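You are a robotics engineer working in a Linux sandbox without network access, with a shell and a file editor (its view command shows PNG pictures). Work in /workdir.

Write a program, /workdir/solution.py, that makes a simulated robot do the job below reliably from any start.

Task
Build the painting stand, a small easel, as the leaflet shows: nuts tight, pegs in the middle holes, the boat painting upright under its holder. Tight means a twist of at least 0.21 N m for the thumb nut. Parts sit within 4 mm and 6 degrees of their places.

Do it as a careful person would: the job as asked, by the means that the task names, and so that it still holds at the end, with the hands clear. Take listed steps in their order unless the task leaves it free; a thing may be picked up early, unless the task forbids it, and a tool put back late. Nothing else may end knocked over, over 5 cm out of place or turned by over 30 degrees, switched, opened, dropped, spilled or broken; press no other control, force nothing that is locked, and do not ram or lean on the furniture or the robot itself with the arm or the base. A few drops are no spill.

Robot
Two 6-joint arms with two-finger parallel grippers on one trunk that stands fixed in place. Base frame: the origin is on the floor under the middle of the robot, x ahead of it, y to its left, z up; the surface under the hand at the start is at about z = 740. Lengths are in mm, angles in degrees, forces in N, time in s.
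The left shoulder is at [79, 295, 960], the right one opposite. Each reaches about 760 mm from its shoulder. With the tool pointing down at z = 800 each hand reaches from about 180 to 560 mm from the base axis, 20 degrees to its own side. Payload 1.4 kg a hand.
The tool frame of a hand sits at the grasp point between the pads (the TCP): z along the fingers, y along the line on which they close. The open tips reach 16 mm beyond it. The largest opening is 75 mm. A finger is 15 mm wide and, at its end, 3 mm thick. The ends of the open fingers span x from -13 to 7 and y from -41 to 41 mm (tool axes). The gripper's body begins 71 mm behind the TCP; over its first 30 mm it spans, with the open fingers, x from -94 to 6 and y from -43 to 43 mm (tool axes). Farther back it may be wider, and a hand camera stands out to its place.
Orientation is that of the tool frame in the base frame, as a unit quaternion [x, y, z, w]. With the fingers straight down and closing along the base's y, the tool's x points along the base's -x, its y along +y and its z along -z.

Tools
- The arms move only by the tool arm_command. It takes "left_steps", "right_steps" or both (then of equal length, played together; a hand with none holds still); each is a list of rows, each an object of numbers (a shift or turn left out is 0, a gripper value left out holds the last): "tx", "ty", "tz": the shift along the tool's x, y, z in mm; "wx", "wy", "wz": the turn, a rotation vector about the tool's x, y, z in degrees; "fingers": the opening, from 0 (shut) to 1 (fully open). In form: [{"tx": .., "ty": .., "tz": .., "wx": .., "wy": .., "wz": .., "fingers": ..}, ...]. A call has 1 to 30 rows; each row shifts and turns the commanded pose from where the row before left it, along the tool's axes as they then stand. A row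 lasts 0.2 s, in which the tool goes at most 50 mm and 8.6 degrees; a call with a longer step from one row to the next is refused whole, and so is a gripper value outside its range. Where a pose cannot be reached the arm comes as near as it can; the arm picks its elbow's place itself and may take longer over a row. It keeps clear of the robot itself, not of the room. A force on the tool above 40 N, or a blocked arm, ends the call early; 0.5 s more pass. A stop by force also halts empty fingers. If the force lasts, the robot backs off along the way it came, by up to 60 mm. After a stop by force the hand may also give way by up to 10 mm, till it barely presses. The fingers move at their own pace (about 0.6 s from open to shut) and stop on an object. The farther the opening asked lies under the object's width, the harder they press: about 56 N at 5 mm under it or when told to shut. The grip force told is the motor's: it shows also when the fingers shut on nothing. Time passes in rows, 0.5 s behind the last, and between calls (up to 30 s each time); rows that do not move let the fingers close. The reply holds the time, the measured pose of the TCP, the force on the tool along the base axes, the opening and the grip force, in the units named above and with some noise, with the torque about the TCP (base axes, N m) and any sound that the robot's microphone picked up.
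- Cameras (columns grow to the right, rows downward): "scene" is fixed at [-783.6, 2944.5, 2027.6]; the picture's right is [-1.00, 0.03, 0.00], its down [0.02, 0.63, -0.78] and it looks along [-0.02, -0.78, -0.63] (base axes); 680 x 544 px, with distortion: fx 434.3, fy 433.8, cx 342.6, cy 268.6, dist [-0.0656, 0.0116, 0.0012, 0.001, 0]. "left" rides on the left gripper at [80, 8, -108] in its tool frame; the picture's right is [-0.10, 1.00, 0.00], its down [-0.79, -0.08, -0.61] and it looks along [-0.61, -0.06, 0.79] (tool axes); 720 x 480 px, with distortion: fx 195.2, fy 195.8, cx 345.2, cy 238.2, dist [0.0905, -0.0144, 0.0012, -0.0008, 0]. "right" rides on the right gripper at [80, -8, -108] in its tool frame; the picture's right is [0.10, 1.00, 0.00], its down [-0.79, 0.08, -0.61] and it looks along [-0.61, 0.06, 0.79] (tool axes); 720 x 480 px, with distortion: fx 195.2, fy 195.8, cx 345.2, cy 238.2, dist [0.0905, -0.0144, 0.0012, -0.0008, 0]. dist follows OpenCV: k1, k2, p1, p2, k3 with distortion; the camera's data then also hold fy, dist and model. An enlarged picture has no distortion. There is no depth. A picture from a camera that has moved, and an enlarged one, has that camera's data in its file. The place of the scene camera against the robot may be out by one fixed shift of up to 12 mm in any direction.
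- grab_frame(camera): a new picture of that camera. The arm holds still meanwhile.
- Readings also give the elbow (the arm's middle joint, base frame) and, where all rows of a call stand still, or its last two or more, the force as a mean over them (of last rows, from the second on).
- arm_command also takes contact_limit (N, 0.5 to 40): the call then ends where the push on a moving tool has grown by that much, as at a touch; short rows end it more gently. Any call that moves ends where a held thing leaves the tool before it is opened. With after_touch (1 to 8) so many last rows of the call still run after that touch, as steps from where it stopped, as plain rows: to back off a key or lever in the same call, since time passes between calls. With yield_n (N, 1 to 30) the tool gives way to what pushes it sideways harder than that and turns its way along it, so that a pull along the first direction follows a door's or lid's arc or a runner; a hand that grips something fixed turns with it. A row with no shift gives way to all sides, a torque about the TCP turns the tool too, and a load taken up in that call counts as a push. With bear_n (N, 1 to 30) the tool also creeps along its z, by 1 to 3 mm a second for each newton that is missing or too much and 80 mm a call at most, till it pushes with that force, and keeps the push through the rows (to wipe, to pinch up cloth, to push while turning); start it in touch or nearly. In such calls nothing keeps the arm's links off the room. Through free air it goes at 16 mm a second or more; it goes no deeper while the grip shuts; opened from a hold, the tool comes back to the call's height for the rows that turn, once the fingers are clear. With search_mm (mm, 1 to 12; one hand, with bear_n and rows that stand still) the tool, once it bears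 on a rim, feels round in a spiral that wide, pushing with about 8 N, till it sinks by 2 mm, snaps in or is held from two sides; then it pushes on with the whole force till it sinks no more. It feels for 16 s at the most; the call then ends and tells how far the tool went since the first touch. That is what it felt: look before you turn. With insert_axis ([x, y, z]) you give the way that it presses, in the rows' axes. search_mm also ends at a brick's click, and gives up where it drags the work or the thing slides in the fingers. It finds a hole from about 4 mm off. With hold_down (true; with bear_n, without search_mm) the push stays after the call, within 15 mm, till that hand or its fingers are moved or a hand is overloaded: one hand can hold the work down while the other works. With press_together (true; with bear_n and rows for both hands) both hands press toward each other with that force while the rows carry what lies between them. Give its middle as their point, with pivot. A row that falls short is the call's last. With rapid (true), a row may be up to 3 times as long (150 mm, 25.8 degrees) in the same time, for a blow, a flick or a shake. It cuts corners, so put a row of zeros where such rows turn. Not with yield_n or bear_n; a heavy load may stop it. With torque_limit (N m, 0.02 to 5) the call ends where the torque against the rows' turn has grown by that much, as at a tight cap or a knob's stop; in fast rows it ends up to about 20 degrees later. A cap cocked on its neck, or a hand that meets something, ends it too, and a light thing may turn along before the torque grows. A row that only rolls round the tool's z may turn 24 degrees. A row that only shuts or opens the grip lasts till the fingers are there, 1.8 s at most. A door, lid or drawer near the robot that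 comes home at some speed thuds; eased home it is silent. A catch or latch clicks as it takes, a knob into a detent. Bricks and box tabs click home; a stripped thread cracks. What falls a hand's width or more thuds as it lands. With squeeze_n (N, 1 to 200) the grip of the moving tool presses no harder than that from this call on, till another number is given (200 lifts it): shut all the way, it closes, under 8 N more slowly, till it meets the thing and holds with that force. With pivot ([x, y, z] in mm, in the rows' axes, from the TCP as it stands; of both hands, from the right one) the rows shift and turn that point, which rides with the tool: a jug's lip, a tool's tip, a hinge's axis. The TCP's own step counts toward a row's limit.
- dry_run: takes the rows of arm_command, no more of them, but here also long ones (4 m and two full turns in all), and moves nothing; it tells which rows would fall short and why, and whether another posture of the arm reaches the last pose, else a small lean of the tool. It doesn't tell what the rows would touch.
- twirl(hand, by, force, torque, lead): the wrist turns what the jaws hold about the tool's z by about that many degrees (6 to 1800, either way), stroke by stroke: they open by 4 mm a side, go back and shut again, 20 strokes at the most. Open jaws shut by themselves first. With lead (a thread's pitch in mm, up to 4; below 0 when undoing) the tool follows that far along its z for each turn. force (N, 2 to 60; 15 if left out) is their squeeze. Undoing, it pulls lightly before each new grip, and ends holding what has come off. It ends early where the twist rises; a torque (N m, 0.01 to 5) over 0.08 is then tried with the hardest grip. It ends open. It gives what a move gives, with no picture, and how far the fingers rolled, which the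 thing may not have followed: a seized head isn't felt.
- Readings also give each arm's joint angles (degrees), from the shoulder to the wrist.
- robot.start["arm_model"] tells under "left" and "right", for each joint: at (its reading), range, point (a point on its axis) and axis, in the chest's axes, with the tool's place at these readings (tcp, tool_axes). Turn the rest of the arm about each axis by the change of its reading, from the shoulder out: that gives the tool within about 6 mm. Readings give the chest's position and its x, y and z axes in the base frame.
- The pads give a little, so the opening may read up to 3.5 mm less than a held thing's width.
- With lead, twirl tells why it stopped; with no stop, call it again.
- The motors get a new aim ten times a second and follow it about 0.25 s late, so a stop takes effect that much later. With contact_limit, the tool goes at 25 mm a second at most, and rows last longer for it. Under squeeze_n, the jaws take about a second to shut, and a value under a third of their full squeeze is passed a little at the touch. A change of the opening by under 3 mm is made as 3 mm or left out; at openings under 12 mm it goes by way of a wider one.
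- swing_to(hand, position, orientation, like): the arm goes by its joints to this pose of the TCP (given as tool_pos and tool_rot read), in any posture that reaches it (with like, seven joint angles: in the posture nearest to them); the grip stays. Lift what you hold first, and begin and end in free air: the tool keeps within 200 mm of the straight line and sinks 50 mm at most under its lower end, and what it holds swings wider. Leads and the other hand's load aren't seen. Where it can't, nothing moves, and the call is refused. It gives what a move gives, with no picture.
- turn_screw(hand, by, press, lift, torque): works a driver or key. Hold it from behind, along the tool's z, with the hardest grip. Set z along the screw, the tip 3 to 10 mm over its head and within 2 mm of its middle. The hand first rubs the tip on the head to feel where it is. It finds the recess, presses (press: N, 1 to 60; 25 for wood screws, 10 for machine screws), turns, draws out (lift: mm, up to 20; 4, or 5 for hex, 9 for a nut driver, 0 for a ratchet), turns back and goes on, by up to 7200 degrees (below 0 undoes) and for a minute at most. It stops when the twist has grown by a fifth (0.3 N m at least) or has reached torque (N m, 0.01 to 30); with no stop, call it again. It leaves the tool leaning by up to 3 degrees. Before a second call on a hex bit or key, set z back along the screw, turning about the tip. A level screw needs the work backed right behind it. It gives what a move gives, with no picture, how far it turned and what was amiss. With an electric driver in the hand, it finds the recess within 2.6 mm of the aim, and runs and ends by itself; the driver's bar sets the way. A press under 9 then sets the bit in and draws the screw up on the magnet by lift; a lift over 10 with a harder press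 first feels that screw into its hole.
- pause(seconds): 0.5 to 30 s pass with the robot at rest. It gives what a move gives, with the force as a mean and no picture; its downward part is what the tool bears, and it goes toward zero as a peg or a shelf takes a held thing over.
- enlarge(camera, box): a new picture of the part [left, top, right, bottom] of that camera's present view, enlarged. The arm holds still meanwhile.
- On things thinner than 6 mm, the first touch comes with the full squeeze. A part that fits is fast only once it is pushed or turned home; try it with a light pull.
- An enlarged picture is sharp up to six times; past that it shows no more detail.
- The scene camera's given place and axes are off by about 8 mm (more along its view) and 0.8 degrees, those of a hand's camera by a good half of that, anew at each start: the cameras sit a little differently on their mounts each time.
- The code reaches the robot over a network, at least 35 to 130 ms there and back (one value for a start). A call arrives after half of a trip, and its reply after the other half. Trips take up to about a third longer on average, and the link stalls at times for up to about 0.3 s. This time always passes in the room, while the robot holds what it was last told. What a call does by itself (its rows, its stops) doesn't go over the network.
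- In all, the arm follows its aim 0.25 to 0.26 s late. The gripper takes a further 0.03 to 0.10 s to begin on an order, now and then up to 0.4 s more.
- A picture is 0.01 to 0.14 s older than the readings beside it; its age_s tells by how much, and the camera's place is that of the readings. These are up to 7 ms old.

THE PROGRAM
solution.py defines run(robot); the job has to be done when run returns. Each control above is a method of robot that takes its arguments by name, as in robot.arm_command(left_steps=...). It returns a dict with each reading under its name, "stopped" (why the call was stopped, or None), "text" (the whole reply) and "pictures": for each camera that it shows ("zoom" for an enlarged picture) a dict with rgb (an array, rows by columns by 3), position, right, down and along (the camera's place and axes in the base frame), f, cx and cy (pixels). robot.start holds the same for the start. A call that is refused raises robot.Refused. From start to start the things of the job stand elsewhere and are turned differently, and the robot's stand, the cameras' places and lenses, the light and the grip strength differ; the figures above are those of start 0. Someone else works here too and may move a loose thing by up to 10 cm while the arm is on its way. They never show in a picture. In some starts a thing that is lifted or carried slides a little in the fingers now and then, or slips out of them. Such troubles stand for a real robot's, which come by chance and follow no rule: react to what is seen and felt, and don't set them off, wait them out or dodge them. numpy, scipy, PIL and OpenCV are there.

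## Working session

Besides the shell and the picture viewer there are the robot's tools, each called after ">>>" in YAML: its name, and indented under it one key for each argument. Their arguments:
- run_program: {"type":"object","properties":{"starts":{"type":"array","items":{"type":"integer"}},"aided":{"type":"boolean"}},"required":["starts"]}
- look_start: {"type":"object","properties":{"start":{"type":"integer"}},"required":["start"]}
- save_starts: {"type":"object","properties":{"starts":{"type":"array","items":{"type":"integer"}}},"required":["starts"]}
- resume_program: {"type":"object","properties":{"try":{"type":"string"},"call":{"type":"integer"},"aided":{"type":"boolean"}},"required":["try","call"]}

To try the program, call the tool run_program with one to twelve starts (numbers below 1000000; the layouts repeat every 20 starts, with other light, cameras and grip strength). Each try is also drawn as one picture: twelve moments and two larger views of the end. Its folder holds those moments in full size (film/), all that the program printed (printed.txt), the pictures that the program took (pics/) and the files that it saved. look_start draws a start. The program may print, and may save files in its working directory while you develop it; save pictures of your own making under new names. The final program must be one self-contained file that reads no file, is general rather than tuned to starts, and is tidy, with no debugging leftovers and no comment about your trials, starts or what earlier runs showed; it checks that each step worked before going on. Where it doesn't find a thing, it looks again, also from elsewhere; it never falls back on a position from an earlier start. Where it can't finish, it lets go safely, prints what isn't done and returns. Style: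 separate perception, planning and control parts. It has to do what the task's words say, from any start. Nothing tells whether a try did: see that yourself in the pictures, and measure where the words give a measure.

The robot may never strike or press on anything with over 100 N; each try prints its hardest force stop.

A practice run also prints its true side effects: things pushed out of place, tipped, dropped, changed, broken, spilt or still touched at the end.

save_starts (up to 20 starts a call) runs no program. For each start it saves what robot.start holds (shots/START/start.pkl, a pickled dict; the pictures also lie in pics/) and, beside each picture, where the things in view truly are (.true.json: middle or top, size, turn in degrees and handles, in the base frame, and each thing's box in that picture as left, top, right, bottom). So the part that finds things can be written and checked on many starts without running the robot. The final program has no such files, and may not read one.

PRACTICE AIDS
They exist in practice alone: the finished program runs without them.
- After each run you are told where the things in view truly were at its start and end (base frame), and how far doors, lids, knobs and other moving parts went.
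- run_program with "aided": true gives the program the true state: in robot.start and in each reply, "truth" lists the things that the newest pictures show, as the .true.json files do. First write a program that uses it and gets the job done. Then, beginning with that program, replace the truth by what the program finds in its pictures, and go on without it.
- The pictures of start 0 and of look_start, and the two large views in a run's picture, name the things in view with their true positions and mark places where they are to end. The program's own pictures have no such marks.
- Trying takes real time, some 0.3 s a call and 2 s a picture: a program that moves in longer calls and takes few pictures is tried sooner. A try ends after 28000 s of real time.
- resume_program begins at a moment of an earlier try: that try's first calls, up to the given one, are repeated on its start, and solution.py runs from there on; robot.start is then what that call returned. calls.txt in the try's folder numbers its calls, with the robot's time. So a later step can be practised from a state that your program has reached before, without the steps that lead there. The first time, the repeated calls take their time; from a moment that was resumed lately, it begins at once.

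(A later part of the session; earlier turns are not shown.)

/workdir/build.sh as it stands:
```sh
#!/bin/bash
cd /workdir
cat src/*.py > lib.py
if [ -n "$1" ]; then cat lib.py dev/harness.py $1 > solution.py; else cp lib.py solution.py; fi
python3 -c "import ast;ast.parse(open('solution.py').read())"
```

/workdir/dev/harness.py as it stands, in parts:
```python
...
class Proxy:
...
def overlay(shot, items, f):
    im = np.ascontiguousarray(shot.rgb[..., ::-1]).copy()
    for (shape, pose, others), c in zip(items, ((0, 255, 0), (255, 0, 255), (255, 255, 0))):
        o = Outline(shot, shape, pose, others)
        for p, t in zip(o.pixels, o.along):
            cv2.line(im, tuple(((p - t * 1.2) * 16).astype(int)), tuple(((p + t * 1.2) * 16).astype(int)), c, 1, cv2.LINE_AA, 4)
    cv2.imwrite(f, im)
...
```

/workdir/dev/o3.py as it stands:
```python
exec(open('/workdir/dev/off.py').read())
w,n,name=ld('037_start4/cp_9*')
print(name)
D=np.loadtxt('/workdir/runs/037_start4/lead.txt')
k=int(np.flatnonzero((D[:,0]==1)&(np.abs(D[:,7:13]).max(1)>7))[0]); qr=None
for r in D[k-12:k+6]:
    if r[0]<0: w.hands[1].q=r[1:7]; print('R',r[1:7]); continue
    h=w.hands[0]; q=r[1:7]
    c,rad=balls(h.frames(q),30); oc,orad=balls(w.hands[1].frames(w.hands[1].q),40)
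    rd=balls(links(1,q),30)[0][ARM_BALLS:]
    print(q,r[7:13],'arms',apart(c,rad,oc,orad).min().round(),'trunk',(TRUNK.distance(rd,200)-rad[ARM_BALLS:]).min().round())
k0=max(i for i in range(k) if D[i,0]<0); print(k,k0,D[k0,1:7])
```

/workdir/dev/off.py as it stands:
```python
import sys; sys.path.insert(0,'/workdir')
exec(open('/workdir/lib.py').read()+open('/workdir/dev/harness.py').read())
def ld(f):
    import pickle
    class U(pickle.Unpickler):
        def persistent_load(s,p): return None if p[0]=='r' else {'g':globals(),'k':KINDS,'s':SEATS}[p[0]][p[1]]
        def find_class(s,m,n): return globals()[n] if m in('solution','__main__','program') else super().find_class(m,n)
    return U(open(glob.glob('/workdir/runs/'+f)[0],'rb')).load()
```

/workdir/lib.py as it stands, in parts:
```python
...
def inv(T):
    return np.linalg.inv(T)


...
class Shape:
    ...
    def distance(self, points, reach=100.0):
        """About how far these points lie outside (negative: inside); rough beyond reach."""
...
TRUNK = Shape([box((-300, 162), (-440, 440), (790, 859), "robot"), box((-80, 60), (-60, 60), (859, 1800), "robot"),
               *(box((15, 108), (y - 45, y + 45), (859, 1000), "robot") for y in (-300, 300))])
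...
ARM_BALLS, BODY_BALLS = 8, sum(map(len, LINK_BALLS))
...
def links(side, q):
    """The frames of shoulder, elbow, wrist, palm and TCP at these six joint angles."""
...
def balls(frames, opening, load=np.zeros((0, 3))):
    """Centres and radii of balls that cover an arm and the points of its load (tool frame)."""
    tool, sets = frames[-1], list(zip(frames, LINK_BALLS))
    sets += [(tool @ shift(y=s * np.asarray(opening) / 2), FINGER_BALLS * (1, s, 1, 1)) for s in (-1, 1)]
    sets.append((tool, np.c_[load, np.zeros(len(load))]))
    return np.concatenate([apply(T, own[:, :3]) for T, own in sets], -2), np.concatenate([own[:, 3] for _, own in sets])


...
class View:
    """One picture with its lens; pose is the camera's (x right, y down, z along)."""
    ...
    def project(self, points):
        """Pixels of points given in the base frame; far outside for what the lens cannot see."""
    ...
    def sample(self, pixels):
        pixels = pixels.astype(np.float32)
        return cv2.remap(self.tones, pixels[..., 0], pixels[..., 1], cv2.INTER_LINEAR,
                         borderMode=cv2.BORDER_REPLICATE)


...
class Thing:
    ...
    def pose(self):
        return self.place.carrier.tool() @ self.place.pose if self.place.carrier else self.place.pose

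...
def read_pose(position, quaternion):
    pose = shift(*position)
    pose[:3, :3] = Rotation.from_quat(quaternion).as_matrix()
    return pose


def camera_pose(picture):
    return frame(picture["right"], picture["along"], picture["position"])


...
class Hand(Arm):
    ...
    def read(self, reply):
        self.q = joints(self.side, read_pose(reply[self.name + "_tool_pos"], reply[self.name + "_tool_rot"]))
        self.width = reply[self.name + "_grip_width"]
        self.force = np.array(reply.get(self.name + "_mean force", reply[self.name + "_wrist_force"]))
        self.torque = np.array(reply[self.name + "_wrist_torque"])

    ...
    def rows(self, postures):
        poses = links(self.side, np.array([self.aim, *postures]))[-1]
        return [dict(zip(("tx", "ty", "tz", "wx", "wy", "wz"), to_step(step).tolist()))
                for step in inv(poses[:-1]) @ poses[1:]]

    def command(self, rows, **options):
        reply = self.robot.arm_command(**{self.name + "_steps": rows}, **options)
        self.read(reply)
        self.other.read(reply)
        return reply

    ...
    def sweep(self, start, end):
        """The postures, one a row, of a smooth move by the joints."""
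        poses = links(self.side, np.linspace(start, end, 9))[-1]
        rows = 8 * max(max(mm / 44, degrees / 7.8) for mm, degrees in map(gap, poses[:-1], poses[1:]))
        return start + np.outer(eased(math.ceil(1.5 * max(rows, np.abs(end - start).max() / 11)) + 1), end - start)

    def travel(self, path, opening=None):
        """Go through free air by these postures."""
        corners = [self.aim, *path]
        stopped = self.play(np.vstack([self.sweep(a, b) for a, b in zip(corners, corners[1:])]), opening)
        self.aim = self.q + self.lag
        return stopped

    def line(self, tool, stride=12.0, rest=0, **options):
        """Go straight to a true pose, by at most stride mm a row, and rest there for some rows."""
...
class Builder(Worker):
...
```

View /workdir/v/a.png

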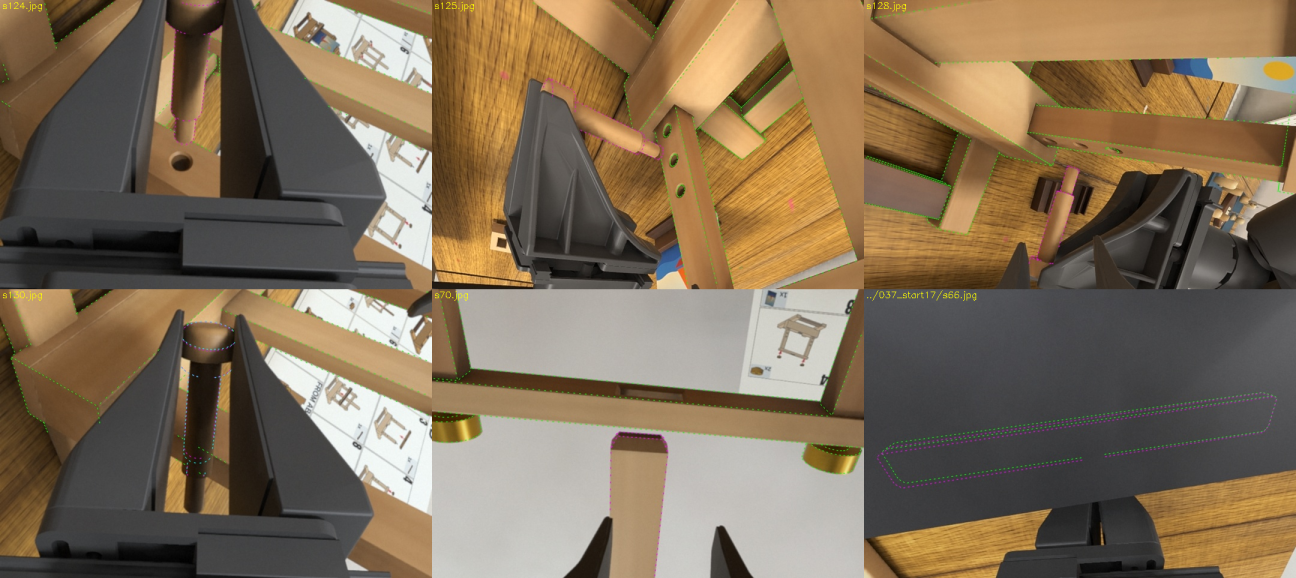

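```bash
cd /workdir; cat > dev/t11.py <<'E'
def run(robot):
    R=Proxy(robot); w=Builder(R); h=w.hands[0]
    h.travel([np.array([38.4,-15.7,150,-20.4,118,17.1])])
    for qs in ([[38.9,-12.7,157,-26.7,118.4,17.2],[39.2,-9.3,159,-32,118.8,17.6],[39.4,-8,160,-34,118.9,17.7],[39.6,-6,161,-37,119,17.8],[40,0,163,-45,119,18]],):
        r=R.dry_run(left_steps=h.rows(np.array(qs,float))); print(r['text'][:900])
    r=h.command(h.rows(h.sweep(h.aim,np.array([39.6,-4,162,-40,119,17.8])))); print(r['text'][:700], r['stopped']); print(h.q)
E
./build.sh dev/t11.py; sed -n 1,135p src/40_view.py
```

```text
# =============================================================================
# Perception: pictures, and fitting the parts' edges to them
# =============================================================================

# How each material shows: log brightness, yellowness and warmth, against pale wood.
TONES = {"wood": (0, 0, 0), "dark": (-1.1, -0.15, -0.1), "brass": (0, 0.7, 0.7),
         "steel": (-0.4, 0, -0.45), "canvas": (0.1, 0, -0.7), "robot": (-1.3, 0, -0.55),
         "table": (-0.3, 0.28, 0.45), "room": (0, 0, -0.5), "paper": (0.2, 0, -0.45), "sea": (-0.4, -0.1, -1.6)}
CONTRAST = np.array([0.22, 0.07, 0.16])
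SPREAD_OF_TONES = np.array([0.35, 0.11, 0.2], np.float32)


class View:
    """One picture with its lens; pose is the camera's (x right, y down, z along)."""

    def __init__(self, picture, pose):
        self.rgb, self.pose = picture["rgb"], pose
        self.f = np.array([picture["f"], picture.get("fy", picture["f"])], float)
        self.centre = np.array([picture["cx"], picture["cy"]], float)
        self.dist = np.array(picture.get("dist", np.zeros(5)), float)
        self.size = np.array(self.rgb.shape[1::-1])
        soft = cv2.GaussianBlur(self.rgb.astype(np.float32), (0, 0), 0.8)
        r, g, b = np.log(soft + 8).transpose(2, 0, 1)
        self.tones = np.dstack([(r + 2 * g + b) / 4, 2 * g - r - b, r - b])

    def project(self, points):
        """Pixels of points given in the base frame; far outside for what the lens cannot see."""
        local = apply(inv(self.pose), points)
        depth = np.maximum(local[..., 2], 1e-3)
        x, y = local[..., 0] / depth, local[..., 1] / depth
        k1, k2, p1, p2, k3 = self.dist
        r2 = np.minimum(x * x + y * y, 4.0)
        gain = 1 + r2 * (k1 + r2 * (k2 + r2 * k3))
        u = x * gain + 2 * p1 * x * y + p2 * (r2 + 2 * x * x)
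        v = y * gain + p1 * (r2 + 2 * y * y) + 2 * p2 * x * y
        return np.clip(np.stack([u, v], -1) * self.f + self.centre, -1e4, 1e4)

    def rays(self, pixels):
        lens = np.array([[self.f[0], 0, self.centre[0]], [0, self.f[1], self.centre[1]], [0, 0, 1]])
        flat = cv2.undistortPoints(np.reshape(pixels, (-1, 1, 2)).astype(float), lens, self.dist)[:, 0]
        return np.c_[flat, np.ones(len(flat))] @ self.pose[:3, :3].T

    def shows(self, pixels, border=3):
        return ((pixels > border) & (pixels < self.size - 1 - border)).all(-1)

    def sample(self, pixels):
        pixels = pixels.astype(np.float32)
        return cv2.remap(self.tones, pixels[..., 0], pixels[..., 1], cv2.INTER_LINEAR,
                         borderMode=cv2.BORDER_REPLICATE)


def trace(bodies, eye, rays):
    """What rays meet first among (shape, pose) bodies: (share of the ray, tone, material)."""
    with np.errstate(divide="ignore", invalid="ignore"):
        ground = eye + rays * ((TABLE - eye[2]) / rays[:, 2])[:, None]
    on_table = (rays[:, 2] < 0) & (ground[:, 0] > 100) & (ground[:, 0] < 900)
    material = np.where(on_table, "table", "room").astype(object)
    nearest, shade = np.full(len(rays), np.inf), np.zeros(len(rays))
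    for shape, pose in bodies:
        share, solid, normal = shape.cast(apply(inv(pose), eye), rays @ pose[:3, :3])
        hit = share < nearest
        nearest[hit] = share[hit]
        material[hit] = [shape.solids[i].tone for i in solid[hit]]
        shade[hit] = 0.5 * (normal[hit] @ pose[2, :3] - 1)
    tone = np.array([TONES[name] for name in material], float).reshape(-1, 3)
    return nearest, tone + np.outer(shade, [1, 0, -0.15]), material


class Outline:
    """Points on the edges of a part that a view should show, with the step of tone due there."""

    def __init__(self, view, shape, pose, others=(), spacing=7.0):
        self.view = view
        eye = view.pose[:3, 3]
        a, b, n0, n1 = shape.edges.transpose(1, 0, 2)
        to_eye = apply(inv(pose), eye) - (a + b) / 2
        sees0, sees1 = (n0 * to_eye).sum(1) > 0, (n1 * to_eye).sum(1) > 0
        opening = np.arange(len(a)) >= shape.first_opening
        rounded = ((n0 * n1).sum(1) > 0.85) & ~opening
        shown = np.where(rounded, sees0 != sees1, sees0 | sees1)
        shown[opening] = ((n0 * to_eye).sum(1) > 0.25 * np.linalg.norm(to_eye, axis=1))[opening]
        length = np.linalg.norm(view.project(apply(pose, a)) - view.project(apply(pose, b)), axis=1)
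        counts = np.where(shown & (length > 1), np.clip(np.round(length / spacing), 1, 90), 0).astype(int)
        edge = np.repeat(np.arange(len(a)), counts)
        share = (np.arange(len(edge)) - np.repeat(np.cumsum(counts) - counts, counts) + 0.5) / counts[edge]
        local = a[edge] + (b - a)[edge] * share[:, None]
        points = apply(pose, local)
        pixels = view.project(points)
        along = view.project(apply(pose, local + (b - a)[edge] * 1e-3)) - pixels
        along /= np.linalg.norm(along, axis=1, keepdims=True) + 1e-12
        normal = np.c_[-along[:, 1], along[:, 0]]
        keep = np.flatnonzero(view.shows(pixels))
        step = np.zeros((0, 3))
        if len(keep):
            rays = np.vstack([points[keep] - eye, view.rays(pixels[keep] + 2 * normal[keep]),
                              view.rays(pixels[keep] - 2 * normal[keep])])
            reach, tone, material = trace([(shape, pose), *others], eye, rays)
            reach, tone, material = reach.reshape(3, -1), tone.reshape(3, -1, 3), material.reshape(3, -1)
            step = tone[1] - tone[2]
            step[opening[edge[keep]]] = (0.9, 0, 0)
            free = (1 - reach[0]) * np.linalg.norm(rays[:len(keep)], axis=1) < 0.8
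            free &= np.abs(step).sum(1) > 1e-3
            hidden = material == "robot"
            free &= hidden[1] != hidden[2] if shape.solids[0].tone == "robot" else ~hidden.any(0)
            keep, step = keep[free], step[free] / CONTRAST
        self.local, self.pixels, self.normal, self.along = local[keep], pixels[keep], normal[keep], along[keep]
        self.step, edge = step, edge[keep]
        self.share = np.minimum(length[edge] / spacing, 1) / (1 + np.bincount(edge)[edge] / 8)

    def evidence(self, reach):
        """How much like the due edge the picture is at whole pixels to either side of each point."""
        offsets = np.arange(-reach - 3, reach + 4)
        line = self.pixels[:, None] + offsets[:, None] * self.normal[:, None]
        profile = sum(self.view.sample(line + k * self.along[:, None]) for k in (-2.5, -0.8, 0.8, 2.5))
        profile /= 4 * CONTRAST
        near, wide = profile[:, 4:-2] - profile[:, 2:-4], profile[:, 6:] - profile[:, :-6]
        due = np.linalg.norm(self.step, axis=1)[:, None]
        size = np.linalg.norm(near, axis=2)
        agrees = (near * self.step[:, None]).sum(2) / (size * due + 1e-9)
        trust = np.clip(due / 2.5, 0, 0.9)
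        lasting = np.clip((near * wide).sum(2) / (size * size + 1e-9), 0.2, 1.3)
        return size, size * lasting * (1 - trust + trust * np.clip(agrees + 0.2, 0, 1))

    def peaks(self, reach):
        """Likely edges beside each point: (offsets in pixels, weights from 0 to 1)."""
        size, worth = self.evidence(reach + 1)
        before, here, after = size[:, :-2], size[:, 1:-1], size[:, 2:]
        weight = np.where((here > before) & (here >= after), worth[:, 1:-1] ** 2, 0)
        offset = np.arange(-reach, reach + 1) + (after - before) / (2 * (2 * here - before - after) + 1e-9)
        best = np.argsort(-weight, axis=1)[:, :4]
        weight = np.take_along_axis(weight, best, 1)
        weight = weight / (weight + 1) * (weight / (weight[:, :1] + 1e-9)) ** 0.5
        return np.clip(np.take_along_axis(offset, best, 1), -reach - 1, reach + 1), weight
```

>>> run_program:
  starts: [4]

```text
start 4: the program ran to its end; ended at 7 s after 6 calls; force stops 0; side effects: none; picture: runs/038_start4/film.png
truly, at the start (base frame, mm): easel base middle [406.0, 44.0, 775.0], turned 98.0 degrees; easel upright middle [278.0, 350.0, 749.0], turned 1.0 degrees; ledge peg middle [298.0, -162.0, 758.0], turned -87.0 degrees; easel upright middle [323.0, 343.0, 749.0], turned 2.0 degrees; ledge peg middle [301.0, -223.0, 758.0], turned -87.0 degrees; easel mast middle [204.0, 387.0, 746.0], turned 3.0 degrees; cross rail middle [375.0, 340.0, 747.0], turned -92.0 degrees; canvas ledge middle [460.0, 343.0, 755.0], turned -93.0 degrees; canvas holder middle [256.0, -371.0, 751.0], turned 89.0 degrees; boat painting middle [498.0, -240.0, 836.0], turned -101.0 degrees; thumb nut middle [218.0, 152.0, 747.0], turned -11.0 degrees; thumb nut middle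 [401.0, -287.0, 747.0], turned -65.0 degrees; peg rest middle [295.0, -192.0, 749.0], turned -87.0 degrees; slotted rest middle [498.0, -240.0, 755.0], turned -101.0 degrees; leaflet middle [690.0, 331.0, 873.0], turned -81.0 degrees
truly, at the end (base frame, mm): easel base middle [406.0, 44.0, 775.0], turned 98.0 degrees; easel upright middle [278.0, 350.0, 749.0], turned 1.0 degrees; ledge peg middle [298.0, -162.0, 758.0], turned -87.0 degrees; easel upright middle [323.0, 343.0, 749.0], turned 2.0 degrees; ledge peg middle [301.0, -223.0, 758.0], turned -87.0 degrees; easel mast middle [204.0, 387.0, 746.0], turned 3.0 degrees; cross rail middle [375.0, 340.0, 747.0], turned -92.0 degrees; canvas ledge middle [460.0, 343.0, 755.0], turned -93.0 degrees; canvas holder middle [256.0, -371.0, 751.0], turned 89.0 degrees; boat painting middle [498.0, -240.0, 836.0], turned -101.0 degrees; thumb nut middle [218.0, 152.0, 747.0], turned -11.0 degrees; thumb nut middle [401.0, -287.0, 747.0], turned -65.0 degrees; peg rest middle [295.0, -192.0, 749.0], turned -87.0 degrees; leaflet middle [690.0, 331.0, 873.0], turned -81.0 degrees; slotted rest middle [498.0, -240.0, 755.0], turned -101.0 degrees
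every row is in reach
time_s: 7.1
left_tool_pos: [358.2, 142.4, 878.0]
left_tool_rot: [0.029, 0.839, -0.05, 0.542]
left_wrist_force: [3.0, -2.6, 0.9]
left_wrist_torque: [0.13, 0.19, -0.04]
left_grip_width: 75.0
left_gripper_force: 0.1
left_joint angles: [39.8, -4.4, 0.0, 161.5, -39.2, 119.3, 17.9]
left_elbow: [59.9, 299.9, 1223.0]
right_tool_pos: [267.9, -49.9, 978.7]
right_tool_rot: [0.0, 1.0, 0.004, -0.002]
right_wrist_force: [0.0, 0.7, 1.0]
right_wrist_torque: [-0.01, -0.03, 0.03]
right_grip_width: 75.0
right_gripper_force: 0.2
right_joint angles: [44.6, 18.1, 0.0, 83.8, 77.9, 89.6, 44.6]
right_elbow: [132.8, -228.0, 1211.0]
left joints allow a turn about the tool's z of: [140.0, -100.0]
chest position: [-0.2, None
[ 39.8  -4.3 161.5 -39.3 119.4  17.9]
```

```bash
cd /workdir; sed -i 's/^for r in D\[k-12:k+6\]:/w.hands[1].q=D[38,1:7]\nfor r in D[k-14:k-3:2]:/' dev/o3.py; cat >> dev/o3.py <<'E'
for r in D[[k-8]]:
    a=balls(links(1,r[1:7]),30); b=balls(links(-1,D[38,1:7]),40); d=np.linalg.norm(a[0][:,None]-b[0],axis=2)-a[1][:,None]-b[1]; print(d.min(),np.unravel_index(d.argmin(),d.shape), BODY_BALLS)
E
OMP_NUM_THREADS=1 python3 dev/o3.py; sed -n 75,173p src/44_estimate.py; cat src/42_fit.py
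```

```text
right nut
[ 38.4 -16.2 153.3 -19.  117.8  17. ] [-0.3  0.1  0.3 -0.3 -0.1 -0.3] arms 54.0 trunk 29.0
[ 38.4 -15.7 154.  -20.4 118.   17.1] [-0.3 -0.   0.2  0.8 -0.5 -0.1] arms 52.0 trunk 29.0
[ 38.7 -14.5 155.7 -23.4 118.2  17.2] [-0.3  0.3  0.3  1.1 -0.8 -0.1] arms 49.0 trunk 27.0
[ 39.2 -10.  158.3 -30.4 118.8  17.5] [-0.4  0.5  0.7  1.  -1.   0.1] arms 41.0 trunk 25.0
[ 39.1  -9.4 159.1 -32.  118.7  17.6] [-0.4  0.4  0.5  1.4 -0.8  0.1] arms 41.0 trunk 25.0
[ 39.2  -8.6 159.2 -32.2 118.8  18.1] [-0.4  0.4  1.   1.9 -1.1 -0.4] arms 40.0 trunk 23.0
59 38 [ 47.   18.8 139.2 -36.   92.8  82.2]
44.65731266984603 (np.int64(35), np.int64(51)) 29

class Shot(View):
    """A view from a hand's camera, with how both arms stood and the tall things that hide the table."""

    def __init__(self, picture, arm, arms):
        super().__init__(picture, None)
        self.arm, self.blinds = arm, []
        self.postures, self.widths = {a: a.q for a in arms}, {a: round(a.width) for a in arms}
        self.refresh()

    def refresh(self):
        """Place the camera and the grippers by what is now known of the arms' errors."""
        self.tools = {arm: arm.tool(q) for arm, q in self.postures.items()}
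        self.pose = self.tools[self.arm] @ self.arm.mount()
        self.grippers = [(shape, tool) for arm, tool in self.tools.items() for shape in gripper(self.widths[arm])]

    def materials(self):
        return materials(self, self.grippers + self.blinds)


class Place:
    """Where something is: in the base frame, or in the tool frame of the arm that carries it."""

    def __init__(self, pose, covariance, carrier=None):
        self.pose, self.first_covariance, self.carrier = pose, covariance, carrier

    def pose_in(self, shot):
        return shot.tools[self.carrier] @ self.pose if self.carrier else self.pose


class Estimator:
    """A Kalman filter over both arms' errors and the places that it tracks."""

    def __init__(self, arms):
        self.arms, self.places = list(arms), []
        self.spread = np.tile(Arm.SPREAD, len(arms))
        self.covariance = np.diag(self.spread ** 2)

    def span(self, item):
        n = len(Arm.SPREAD)
        if item in self.arms:
            return np.arange(n) + n * self.arms.index(item)
        return np.arange(6) + len(self.spread) + 6 * self.places.index(item)

    def track(self, place):
        self.places.append(place)
        self.covariance = block_diag(self.covariance, place.first_covariance)

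    def forget(self, place):
        self.covariance = np.delete(np.delete(self.covariance, self.span(place), 0), self.span(place), 1)
        self.places.remove(place)

    def loosen(self, item, covariance):
        self.covariance[np.ix_(self.span(item), self.span(item))] += covariance

    def slopes(self, shot, place):
        """How a place seems to step in a shot for a step of each unknown, and of the camera alone."""
        back = carry(inv(place.pose_in(shot)))
        slopes = np.zeros((6, len(self.covariance)))
        slopes[:, self.span(shot.arm)] = -back @ shot.arm.camera_slopes(shot.postures[shot.arm])
        if place.carrier:
            slopes[:, self.span(place.carrier)] += back @ place.carrier.slopes(shot.postures[place.carrier])
        if place in self.places:
            slopes[:, self.span(place)] = np.eye(6)
        return slopes, back @ carry(shot.tools[shot.arm]) * (place.carrier is not shot.arm)

    def expected(self, shot, place):
        """The covariance of where a shot will show a place."""
        slopes, shaken = self.slopes(shot, place)
        return slopes @ self.covariance @ slopes.T + 4 * shaken @ SHAKE @ shaken.T + place.first_covariance * (place not in self.places)

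    def update(self, shot, fits):
        """Take in what one shot shows of some places; fits is {place: Fit}."""
        for arm in self.arms:
            self.loosen(arm, np.diag(0.01 * Arm.SPREAD) ** 2)
        seen = {place: inv(shot.pose) @ fit.pose for place, fit in fits.items()}
        information = block_diag(*(fit.information for fit in fits.values()))
        rough = block_diag(*(doubt(0.15, 0.1, inv(fit.pose) @ shot.pose @ shift(z=200)) for fit in fits.values()))
        unity, moved = np.eye(len(rough)), np.zeros(len(self.covariance))
        for _ in range(2):
            slopes, shaken = (np.vstack(part) for part in zip(*(self.slopes(shot, place) for place in fits)))
            miss = np.concatenate([to_step(inv(place.pose_in(shot)) @ shot.pose @ seen[place]) for place in fits]) + slopes @ moved
            noise, due = rough + shaken @ SHAKE @ shaken.T, slopes @ self.covariance @ slopes.T
            surprise = miss @ np.linalg.solve(unity + information @ (due + noise), information) @ miss
            damping = 1 + surprise / (15 * len(fits))
            gain = self.covariance @ slopes.T @ np.linalg.solve(damping * unity + information @ (due + damping * noise), information)
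            self.move(gain @ miss - moved)
            moved = gain @ miss
            shot.refresh()
        self.covariance -= gain @ slopes @ self.covariance
        self.covariance = (self.covariance + self.covariance.T) / 2
        return surprise

    def move(self, step):
        for arm in self.arms:
            arm.errors = arm.errors + step[self.span(arm)]
        for place in self.places:
            place.pose = place.pose @ from_step(step[self.span(place)])


class Fit:
    """A part's pose as a picture tells it. information is about steps of the pose in its own
    frame; found is the share of the due edge points that the picture shows."""

    def __init__(self, pose, information, found, count):
        self.pose, self.information, self.found, self.count = pose, information, found, count


def carry(T):
    """The matrix that tells a small step of a frame as a step of its parent frame."""
    R = T[:3, :3]
    return np.block([[R, math.radians(1) * cross_matrix(T[:3, 3]) @ R], [np.zeros((3, 3)), R]])


def doubt(mm, degrees, axes=np.eye(4)):
    """The covariance of a pose that is unsure by so much along and about the axes of a frame."""
    sigma = np.r_[np.broadcast_to(mm, 3), np.broadcast_to(degrees, 3)]
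    return carry(axes) @ np.diag(sigma ** 2.0) @ carry(axes).T


def polish(view, shape, pose, expected, covariance, others, reaches):
    """Draw the part's edges onto the nearest fitting ones of the picture."""
    stiffness = np.linalg.inv(covariance)
    fit = Fit(pose, np.zeros((6, 6)), 0.0, 0)
    for reach in reaches:
        outline = Outline(view, shape, pose, others)
        if len(outline.pixels) < 8:
            break
        offsets, weights = outline.peaks(reach)
        slopes = np.stack([((view.project(apply(pose @ from_step(nudge), outline.local)) - outline.pixels)
                            * outline.normal).sum(1) for nudge in np.eye(6) * 0.02], 1) / 0.02
        strayed = to_step(inv(expected) @ pose)
        finest = max(0.8, reach / 8, 0.3 * view.f[0] / np.linalg.norm(apply(pose, outline.local) - view.pose[:3, 3], axis=1).mean())
        step = np.zeros(6)
        for width in np.geomspace(reach / 2, finest, 8):
            misses = offsets - (slopes @ step)[:, None]
            belief = weights * np.exp(-0.5 * (misses / width) ** 2)
            support = belief.max(1)
            belief /= belief.sum(1, keepdims=True) + 0.15
            belief *= outline.share[:, None] / width ** 2
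            information = slopes.T * belief.sum(1) @ slopes
            step = np.linalg.solve(information + stiffness,
                                   slopes.T @ (belief * offsets).sum(1) - stiffness @ strayed)
        pose = pose @ from_step(step)
        due = np.clip(np.linalg.norm(outline.step, axis=1) / 2.5, 0.2, 1) * outline.share ** 0.7
        fit = Fit(pose, information, float(support @ due / due.sum()), len(support))
    return fit


def slides(view, shape, pose, others, reach, count):
    """The poses, slid across the picture by up to reach pixels, whose outlines lie best on edges."""
    outline = Outline(view, shape, pose, others, spacing=9.0)
    if len(outline.pixels) < 8:
        return []
    coarse = max(1.5, reach / 14)
    tones = cv2.resize(view.tones / CONTRAST.astype(np.float32), None, fx=1 / coarse, fy=1 / coarse,
                       interpolation=cv2.INTER_AREA)
    n = int(reach / coarse) + 1
    slopes = [np.pad(cv2.Sobel(tones, -1, dx, 1 - dx) / 4, ((n + 1,) * 2, (n + 1,) * 2, (0, 0))) for dx in (1, 0)]
    score = np.zeros((2 * n + 1, 2 * n + 1))
    for (u, v), normal, step in zip(((outline.pixels + 0.5) / coarse).astype(int) + 1, outline.normal, outline.step):
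        patch = np.s_[v:v + 2 * n + 1, u:u + 2 * n + 1]
        due = np.linalg.norm(step)
        seen = (slopes[0][patch] * normal[0] + slopes[1][patch] * normal[1]) @ (step / due)
        score += np.tanh(np.maximum(seen, -0.3 * seen) / 1.5) * min(due / 2.5, 1)
    rows, cols = np.nonzero(score == ndimage.maximum_filter(score, 3))
    centre = apply(pose, outline.local.mean(0))
    pixel = view.project(centre)
    depth = (centre - view.pose[:3, 3]) @ view.pose[:3, 2]
    poses = []
    for k in np.argsort(-score[rows, cols])[:count]:
        here, there = view.rays([pixel, pixel + (np.array([cols[k], rows[k]]) - n) * coarse])
        poses.append(shift(*(there - here) * depth) @ pose)
    return poses


def fit_part(view, shape, expected, covariance, others=()):
    """The best fit of a part near its expected pose; covariance tells how near."""
    spread = np.sqrt(np.linalg.eigvalsh((carry(shift(*-shape.middle)) @ covariance
                                         @ carry(shift(*-shape.middle)).T)[:3, :3])[-1])
    distance = np.linalg.norm(apply(expected, shape.middle) - view.pose[:3, 3])
    reach = float(np.clip(2.5 * spread * view.f[0] / distance, 4, 110))
    starts = [expected] + (slides(view, shape, expected, others, reach, 3) if reach > 6 else [])
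    first = int(np.clip(reach / 2, 5, 16))
    stiffness = np.linalg.inv(covariance)

    def merit(fit):
        strayed = to_step(inv(expected) @ fit.pose)
        return fit.found - 0.003 * strayed @ stiffness @ strayed

    best = max((polish(view, shape, start, expected, covariance, others, (first, 5)) for start in starts), key=merit)
    return polish(view, shape, best.pose, expected, covariance, others, (4, 3))
```

```bash
cd /workdir; cat > dev/o4.py <<'E'
exec(open('/workdir/dev/off.py').read())
import json
from PIL import Image
ims=[]
for L in (3,4,17):
  st=pickle.load(open(f'/workdir/shots/{L}/start.pkl','rb'))
  for name in ('left','right'):
    p=st['pictures'][name]; tool=read_pose(st[name+'_tool_pos'],st[name+'_tool_rot'])
    v=View(p,inv(tool)@camera_pose(p)); eye=v.pose[:3,3]
    zs=np.arange(-80,-40,0.5); px=v.project(np.c_[np.full(len(zs),9.),np.zeros(len(zs)),zs])
    t=v.sample(px[None])[0,:,0]; k=np.argmax(np.diff(t)); print(L,name,eye,zs[k],t[k-2].round(1),t[k+3].round(1))
im=np.ascontiguousarray(p['rgb'][...,::-1]); overlay(type('S',(View,),{})(p,v.pose),[],'/tmp/x.png')
for z,c in ((-56,(0,0,255)),(-66,(0,255,0))):
    a,b=v.project(np.array([(9,-45,z),(9,45,z)],float)).astype(int); cv2.line(im,tuple(a),tuple(b),c,1)
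cv2.imwrite('/workdir/v/a.png',cv2.resize(im[160:400,180:520],None,fx=2,fy=2))
E
OMP_NUM_THREADS=1 python3 dev/o4.py; cat > dev/t11.py <<'E'
def run(robot):
    R=Proxy(robot); w=Builder(R); h=w.hands[0]; o=w.hands[1]
    o.travel([np.array([47,18.8,139.2,-36,92.8,82.2])+(0,-12,0,0,0,0)])
    o.travel([np.array([47,18.8,139.2,-36,92.8,82.2])])
    h.travel([np.array([38.4,-15.7,150,-20.4,118,17.1])])
    r=h.command(h.rows(h.sweep(h.aim,np.array([39.6,-4,162,-40,119,17.8])))); print([l[:300] for l in r['text'].split('\n') if not l.startswith(('left_','right_','chest'))], r['stopped'], [k for k in r if not k.startswith(('left_','right_'))]); print(h.q)
E
./build.sh dev/t11.py
```

```text
3 left [  80.2    8.5 -106.9] -76.0 3.3 5.3
3 right [  79.5   -8.  -107.6] -70.0 3.5 4.8
4 left [  80.3    8.6 -107.1] -78.0 3.5 5.5
4 right [  79.9   -8.3 -107.1] -74.5 3.5 5.1
17 left [  78.7    7.9 -107.6] -71.5 3.2 4.8
17 right [  80.1   -7.7 -107.1] -52.5 4.5 4.7
```

View /workdir/v/a.png

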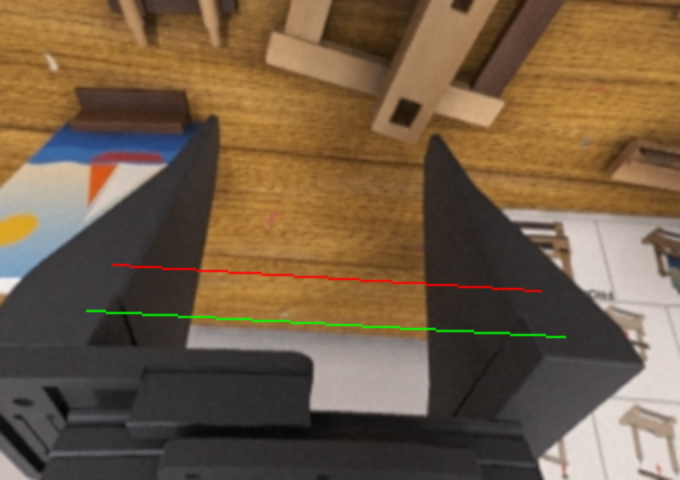

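>>> run_program:
  starts: [4]

```text
start 4: the program ran to its end; ended at 12 s after 7 calls; force stops 0; side effects: none; picture: runs/039_start4/film.png
truly, at the start (base frame, mm): easel base middle [406.0, 44.0, 775.0], turned 98.0 degrees; easel upright middle [278.0, 350.0, 749.0], turned 1.0 degrees; ledge peg middle [298.0, -162.0, 758.0], turned -87.0 degrees; easel upright middle [323.0, 343.0, 749.0], turned 2.0 degrees; ledge peg middle [301.0, -223.0, 758.0], turned -87.0 degrees; easel mast middle [204.0, 387.0, 746.0], turned 3.0 degrees; cross rail middle [375.0, 340.0, 747.0], turned -92.0 degrees; canvas ledge middle [460.0, 343.0, 755.0], turned -93.0 degrees; canvas holder middle [256.0, -371.0, 751.0], turned 89.0 degrees; boat painting middle [498.0, -240.0, 836.0], turned -101.0 degrees; thumb nut middle [218.0, 152.0, 747.0], turned -11.0 degrees; thumb nut middle [401.0, -287.0, 747.0], turned -65.0 degrees; peg rest middle [295.0, -192.0, 749.0], turned -87.0 degrees; slotted rest middle [498.0, -240.0, 755.0], turned -101.0 degrees; leaflet middle [690.0, 331.0, 873.0], turned -81.0 degrees
truly, at the end (base frame, mm): easel base middle [406.0, 44.0, 775.0], turned 98.0 degrees; easel upright middle [278.0, 350.0, 749.0], turned 1.0 degrees; ledge peg middle [298.0, -162.0, 758.0], turned -87.0 degrees; easel upright middle [323.0, 343.0, 749.0], turned 2.0 degrees; ledge peg middle [301.0, -223.0, 758.0], turned -87.0 degrees; easel mast middle [204.0, 387.0, 746.0], turned 3.0 degrees; cross rail middle [375.0, 340.0, 747.0], turned -92.0 degrees; canvas ledge middle [460.0, 343.0, 755.0], turned -93.0 degrees; canvas holder middle [256.0, -371.0, 751.0], turned 89.0 degrees; boat painting middle [498.0, -240.0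, 836.0], turned -101.0 degrees; thumb nut middle [218.0, 152.0, 747.0], turned -11.0 degrees; thumb nut middle [401.0, -287.0, 747.0], turned -65.0 degrees; peg rest middle [295.0, -192.0, 749.0], turned -87.0 degrees; slotted rest middle [498.0, -240.0, 755.0], turned -101.0 degrees; leaflet middle [690.0, 331.0, 873.0], turned -81.0 degrees
['time_s: 12.4', "left joints allow a turn about the tool's z of: [140.0, -100.0]"] None ['stopped', 'text', 'time_s', "left joints allow a turn about the tool's z of", 'chest position', 'chest axes', 'pictures']
[ 39.5  -4.5 162.  -40.1 118.9  17.7]
```

```bash
cd /workdir; cat > dev/o3.py <<'E'
exec(open('/workdir/dev/off.py').read())
w,n,name=ld('037_start4/cp_9*')
D=np.loadtxt('/workdir/runs/037_start4/lead.txt')
ks=np.flatnonzero((D[:,0]==1)&(np.abs(D[:,7:13]).max(1)>4)&(np.arange(len(D))>400)); k=ks[0]
k0=max(i for i in range(k) if D[i,0]<0); print(k,k0,D[k0,1:7])
for r in D[k-6:k+6]:
    q=r[1:7]
    a=balls(links(1,r[1:7]),30); b=balls(links(-1,D[k0,1:7]),40); d=np.linalg.norm(a[0][:,None]-b[0],axis=2)-a[1][:,None]-b[1]
    print(q,r[7:13],r[13:16],'arms',d.min().round(),[int(i) for i in np.unravel_index(d.argmin(),d.shape)],'trunk',(TRUNK.distance(a[0][ARM_BALLS:],200)-a[1][ARM_BALLS:]).min().round())
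E
OMP_NUM_THREADS=1 python3 dev/o3.py
```

```text
490 464 [ 78.2  18.6 107.3  15.3 169.6  48.4]
[ 55.1 -11.5 122.3  -1.1 136.4  18.9] [ 0.7 -0.6  1.6 -1.6  0.9  0.1] [ 0.8 -2.   0.4] arms -28.0 [28, 19] trunk 103.0
[ 55.1 -11.5 122.3  -1.1 136.4  18.9] [ 0.9 -0.5  3.4 -3.4  1.1  0.3] [ 1.5 -1.2  0.6] arms -28.0 [28, 19] trunk 103.0
[ 55.2 -11.3 121.5   0.5 136.4  19.3] [ 0.6 -0.3  2.6 -0.6  0.3 -0.2] [ 1.   0.3 -2.4] arms -29.0 [28, 19] trunk 104.0
[ 54.9 -11.3 121.5   1.1 135.8  19.4] [ 0.9  0.2  3.4  0.8  0.2 -0.3] [ 2.  -4.7  3.1] arms -30.0 [28, 19] trunk 105.0
[ 55.  -11.2 121.6   1.  135.7  19.3] [ 0.9 -0.1  3.6 -0.8  0.7 -0.2] [ 1.3 -0.3 -0.4] arms -30.0 [28, 19] trunk 104.0
[ 54.9 -11.3 121.8   1.1 135.6  19.6] [ 1.   0.5  3.9  1.2  0.1 -0.5] [ 2.2 -4.7 -0.5] arms -30.0 [28, 19] trunk 104.0
[ 55.  -11.3 122.    1.  135.6  19.7] [ 1.   0.2  4.2 -0.4  0.5 -0.5] [ 2.5 -0.6  0.4] arms -30.0 [28, 19] trunk 104.0
[ 55.  -11.3 122.    1.  135.6  19.7] [ 1.   0.8  4.7  1.9 -0.1 -0.5] [ 1.2 -1.6  0.3] arms -30.0 [28, 19] trunk 104.0
[ 55.  -10.1 121.3   2.4 135.7  20. ] [ 1.  -0.4  5.3  0.5 -0.3 -0.8] [ 0.7 -2.1 -0.5] arms -29.0 [28, 22] trunk 107.0
[ 54.5  -9.9 117.    5.1 136.   19.5] [ 0.8 -0.5  4.6 -2.4 -0.6  0.2] [-1.1  1.4 -2.4] arms -27.0 [28, 18] trunk 110.0
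[ 79.   41.5  88.2  43.4 148.2  -1.2] [-0.4  0.6 -0.5  0.  -0.4 -0.2] [-0.2 -9.8 -0.7] arms -72.0 [4, 6] trunk 23.0
[ 65.9   8.1 151.6 -34.9 108.8 -68. ] [ 0.2  0.9  0.4 -1.5  0.8  0.4] [0.4 3.2 0.7] arms -60.0 [9, 25] trunk 19.0
```

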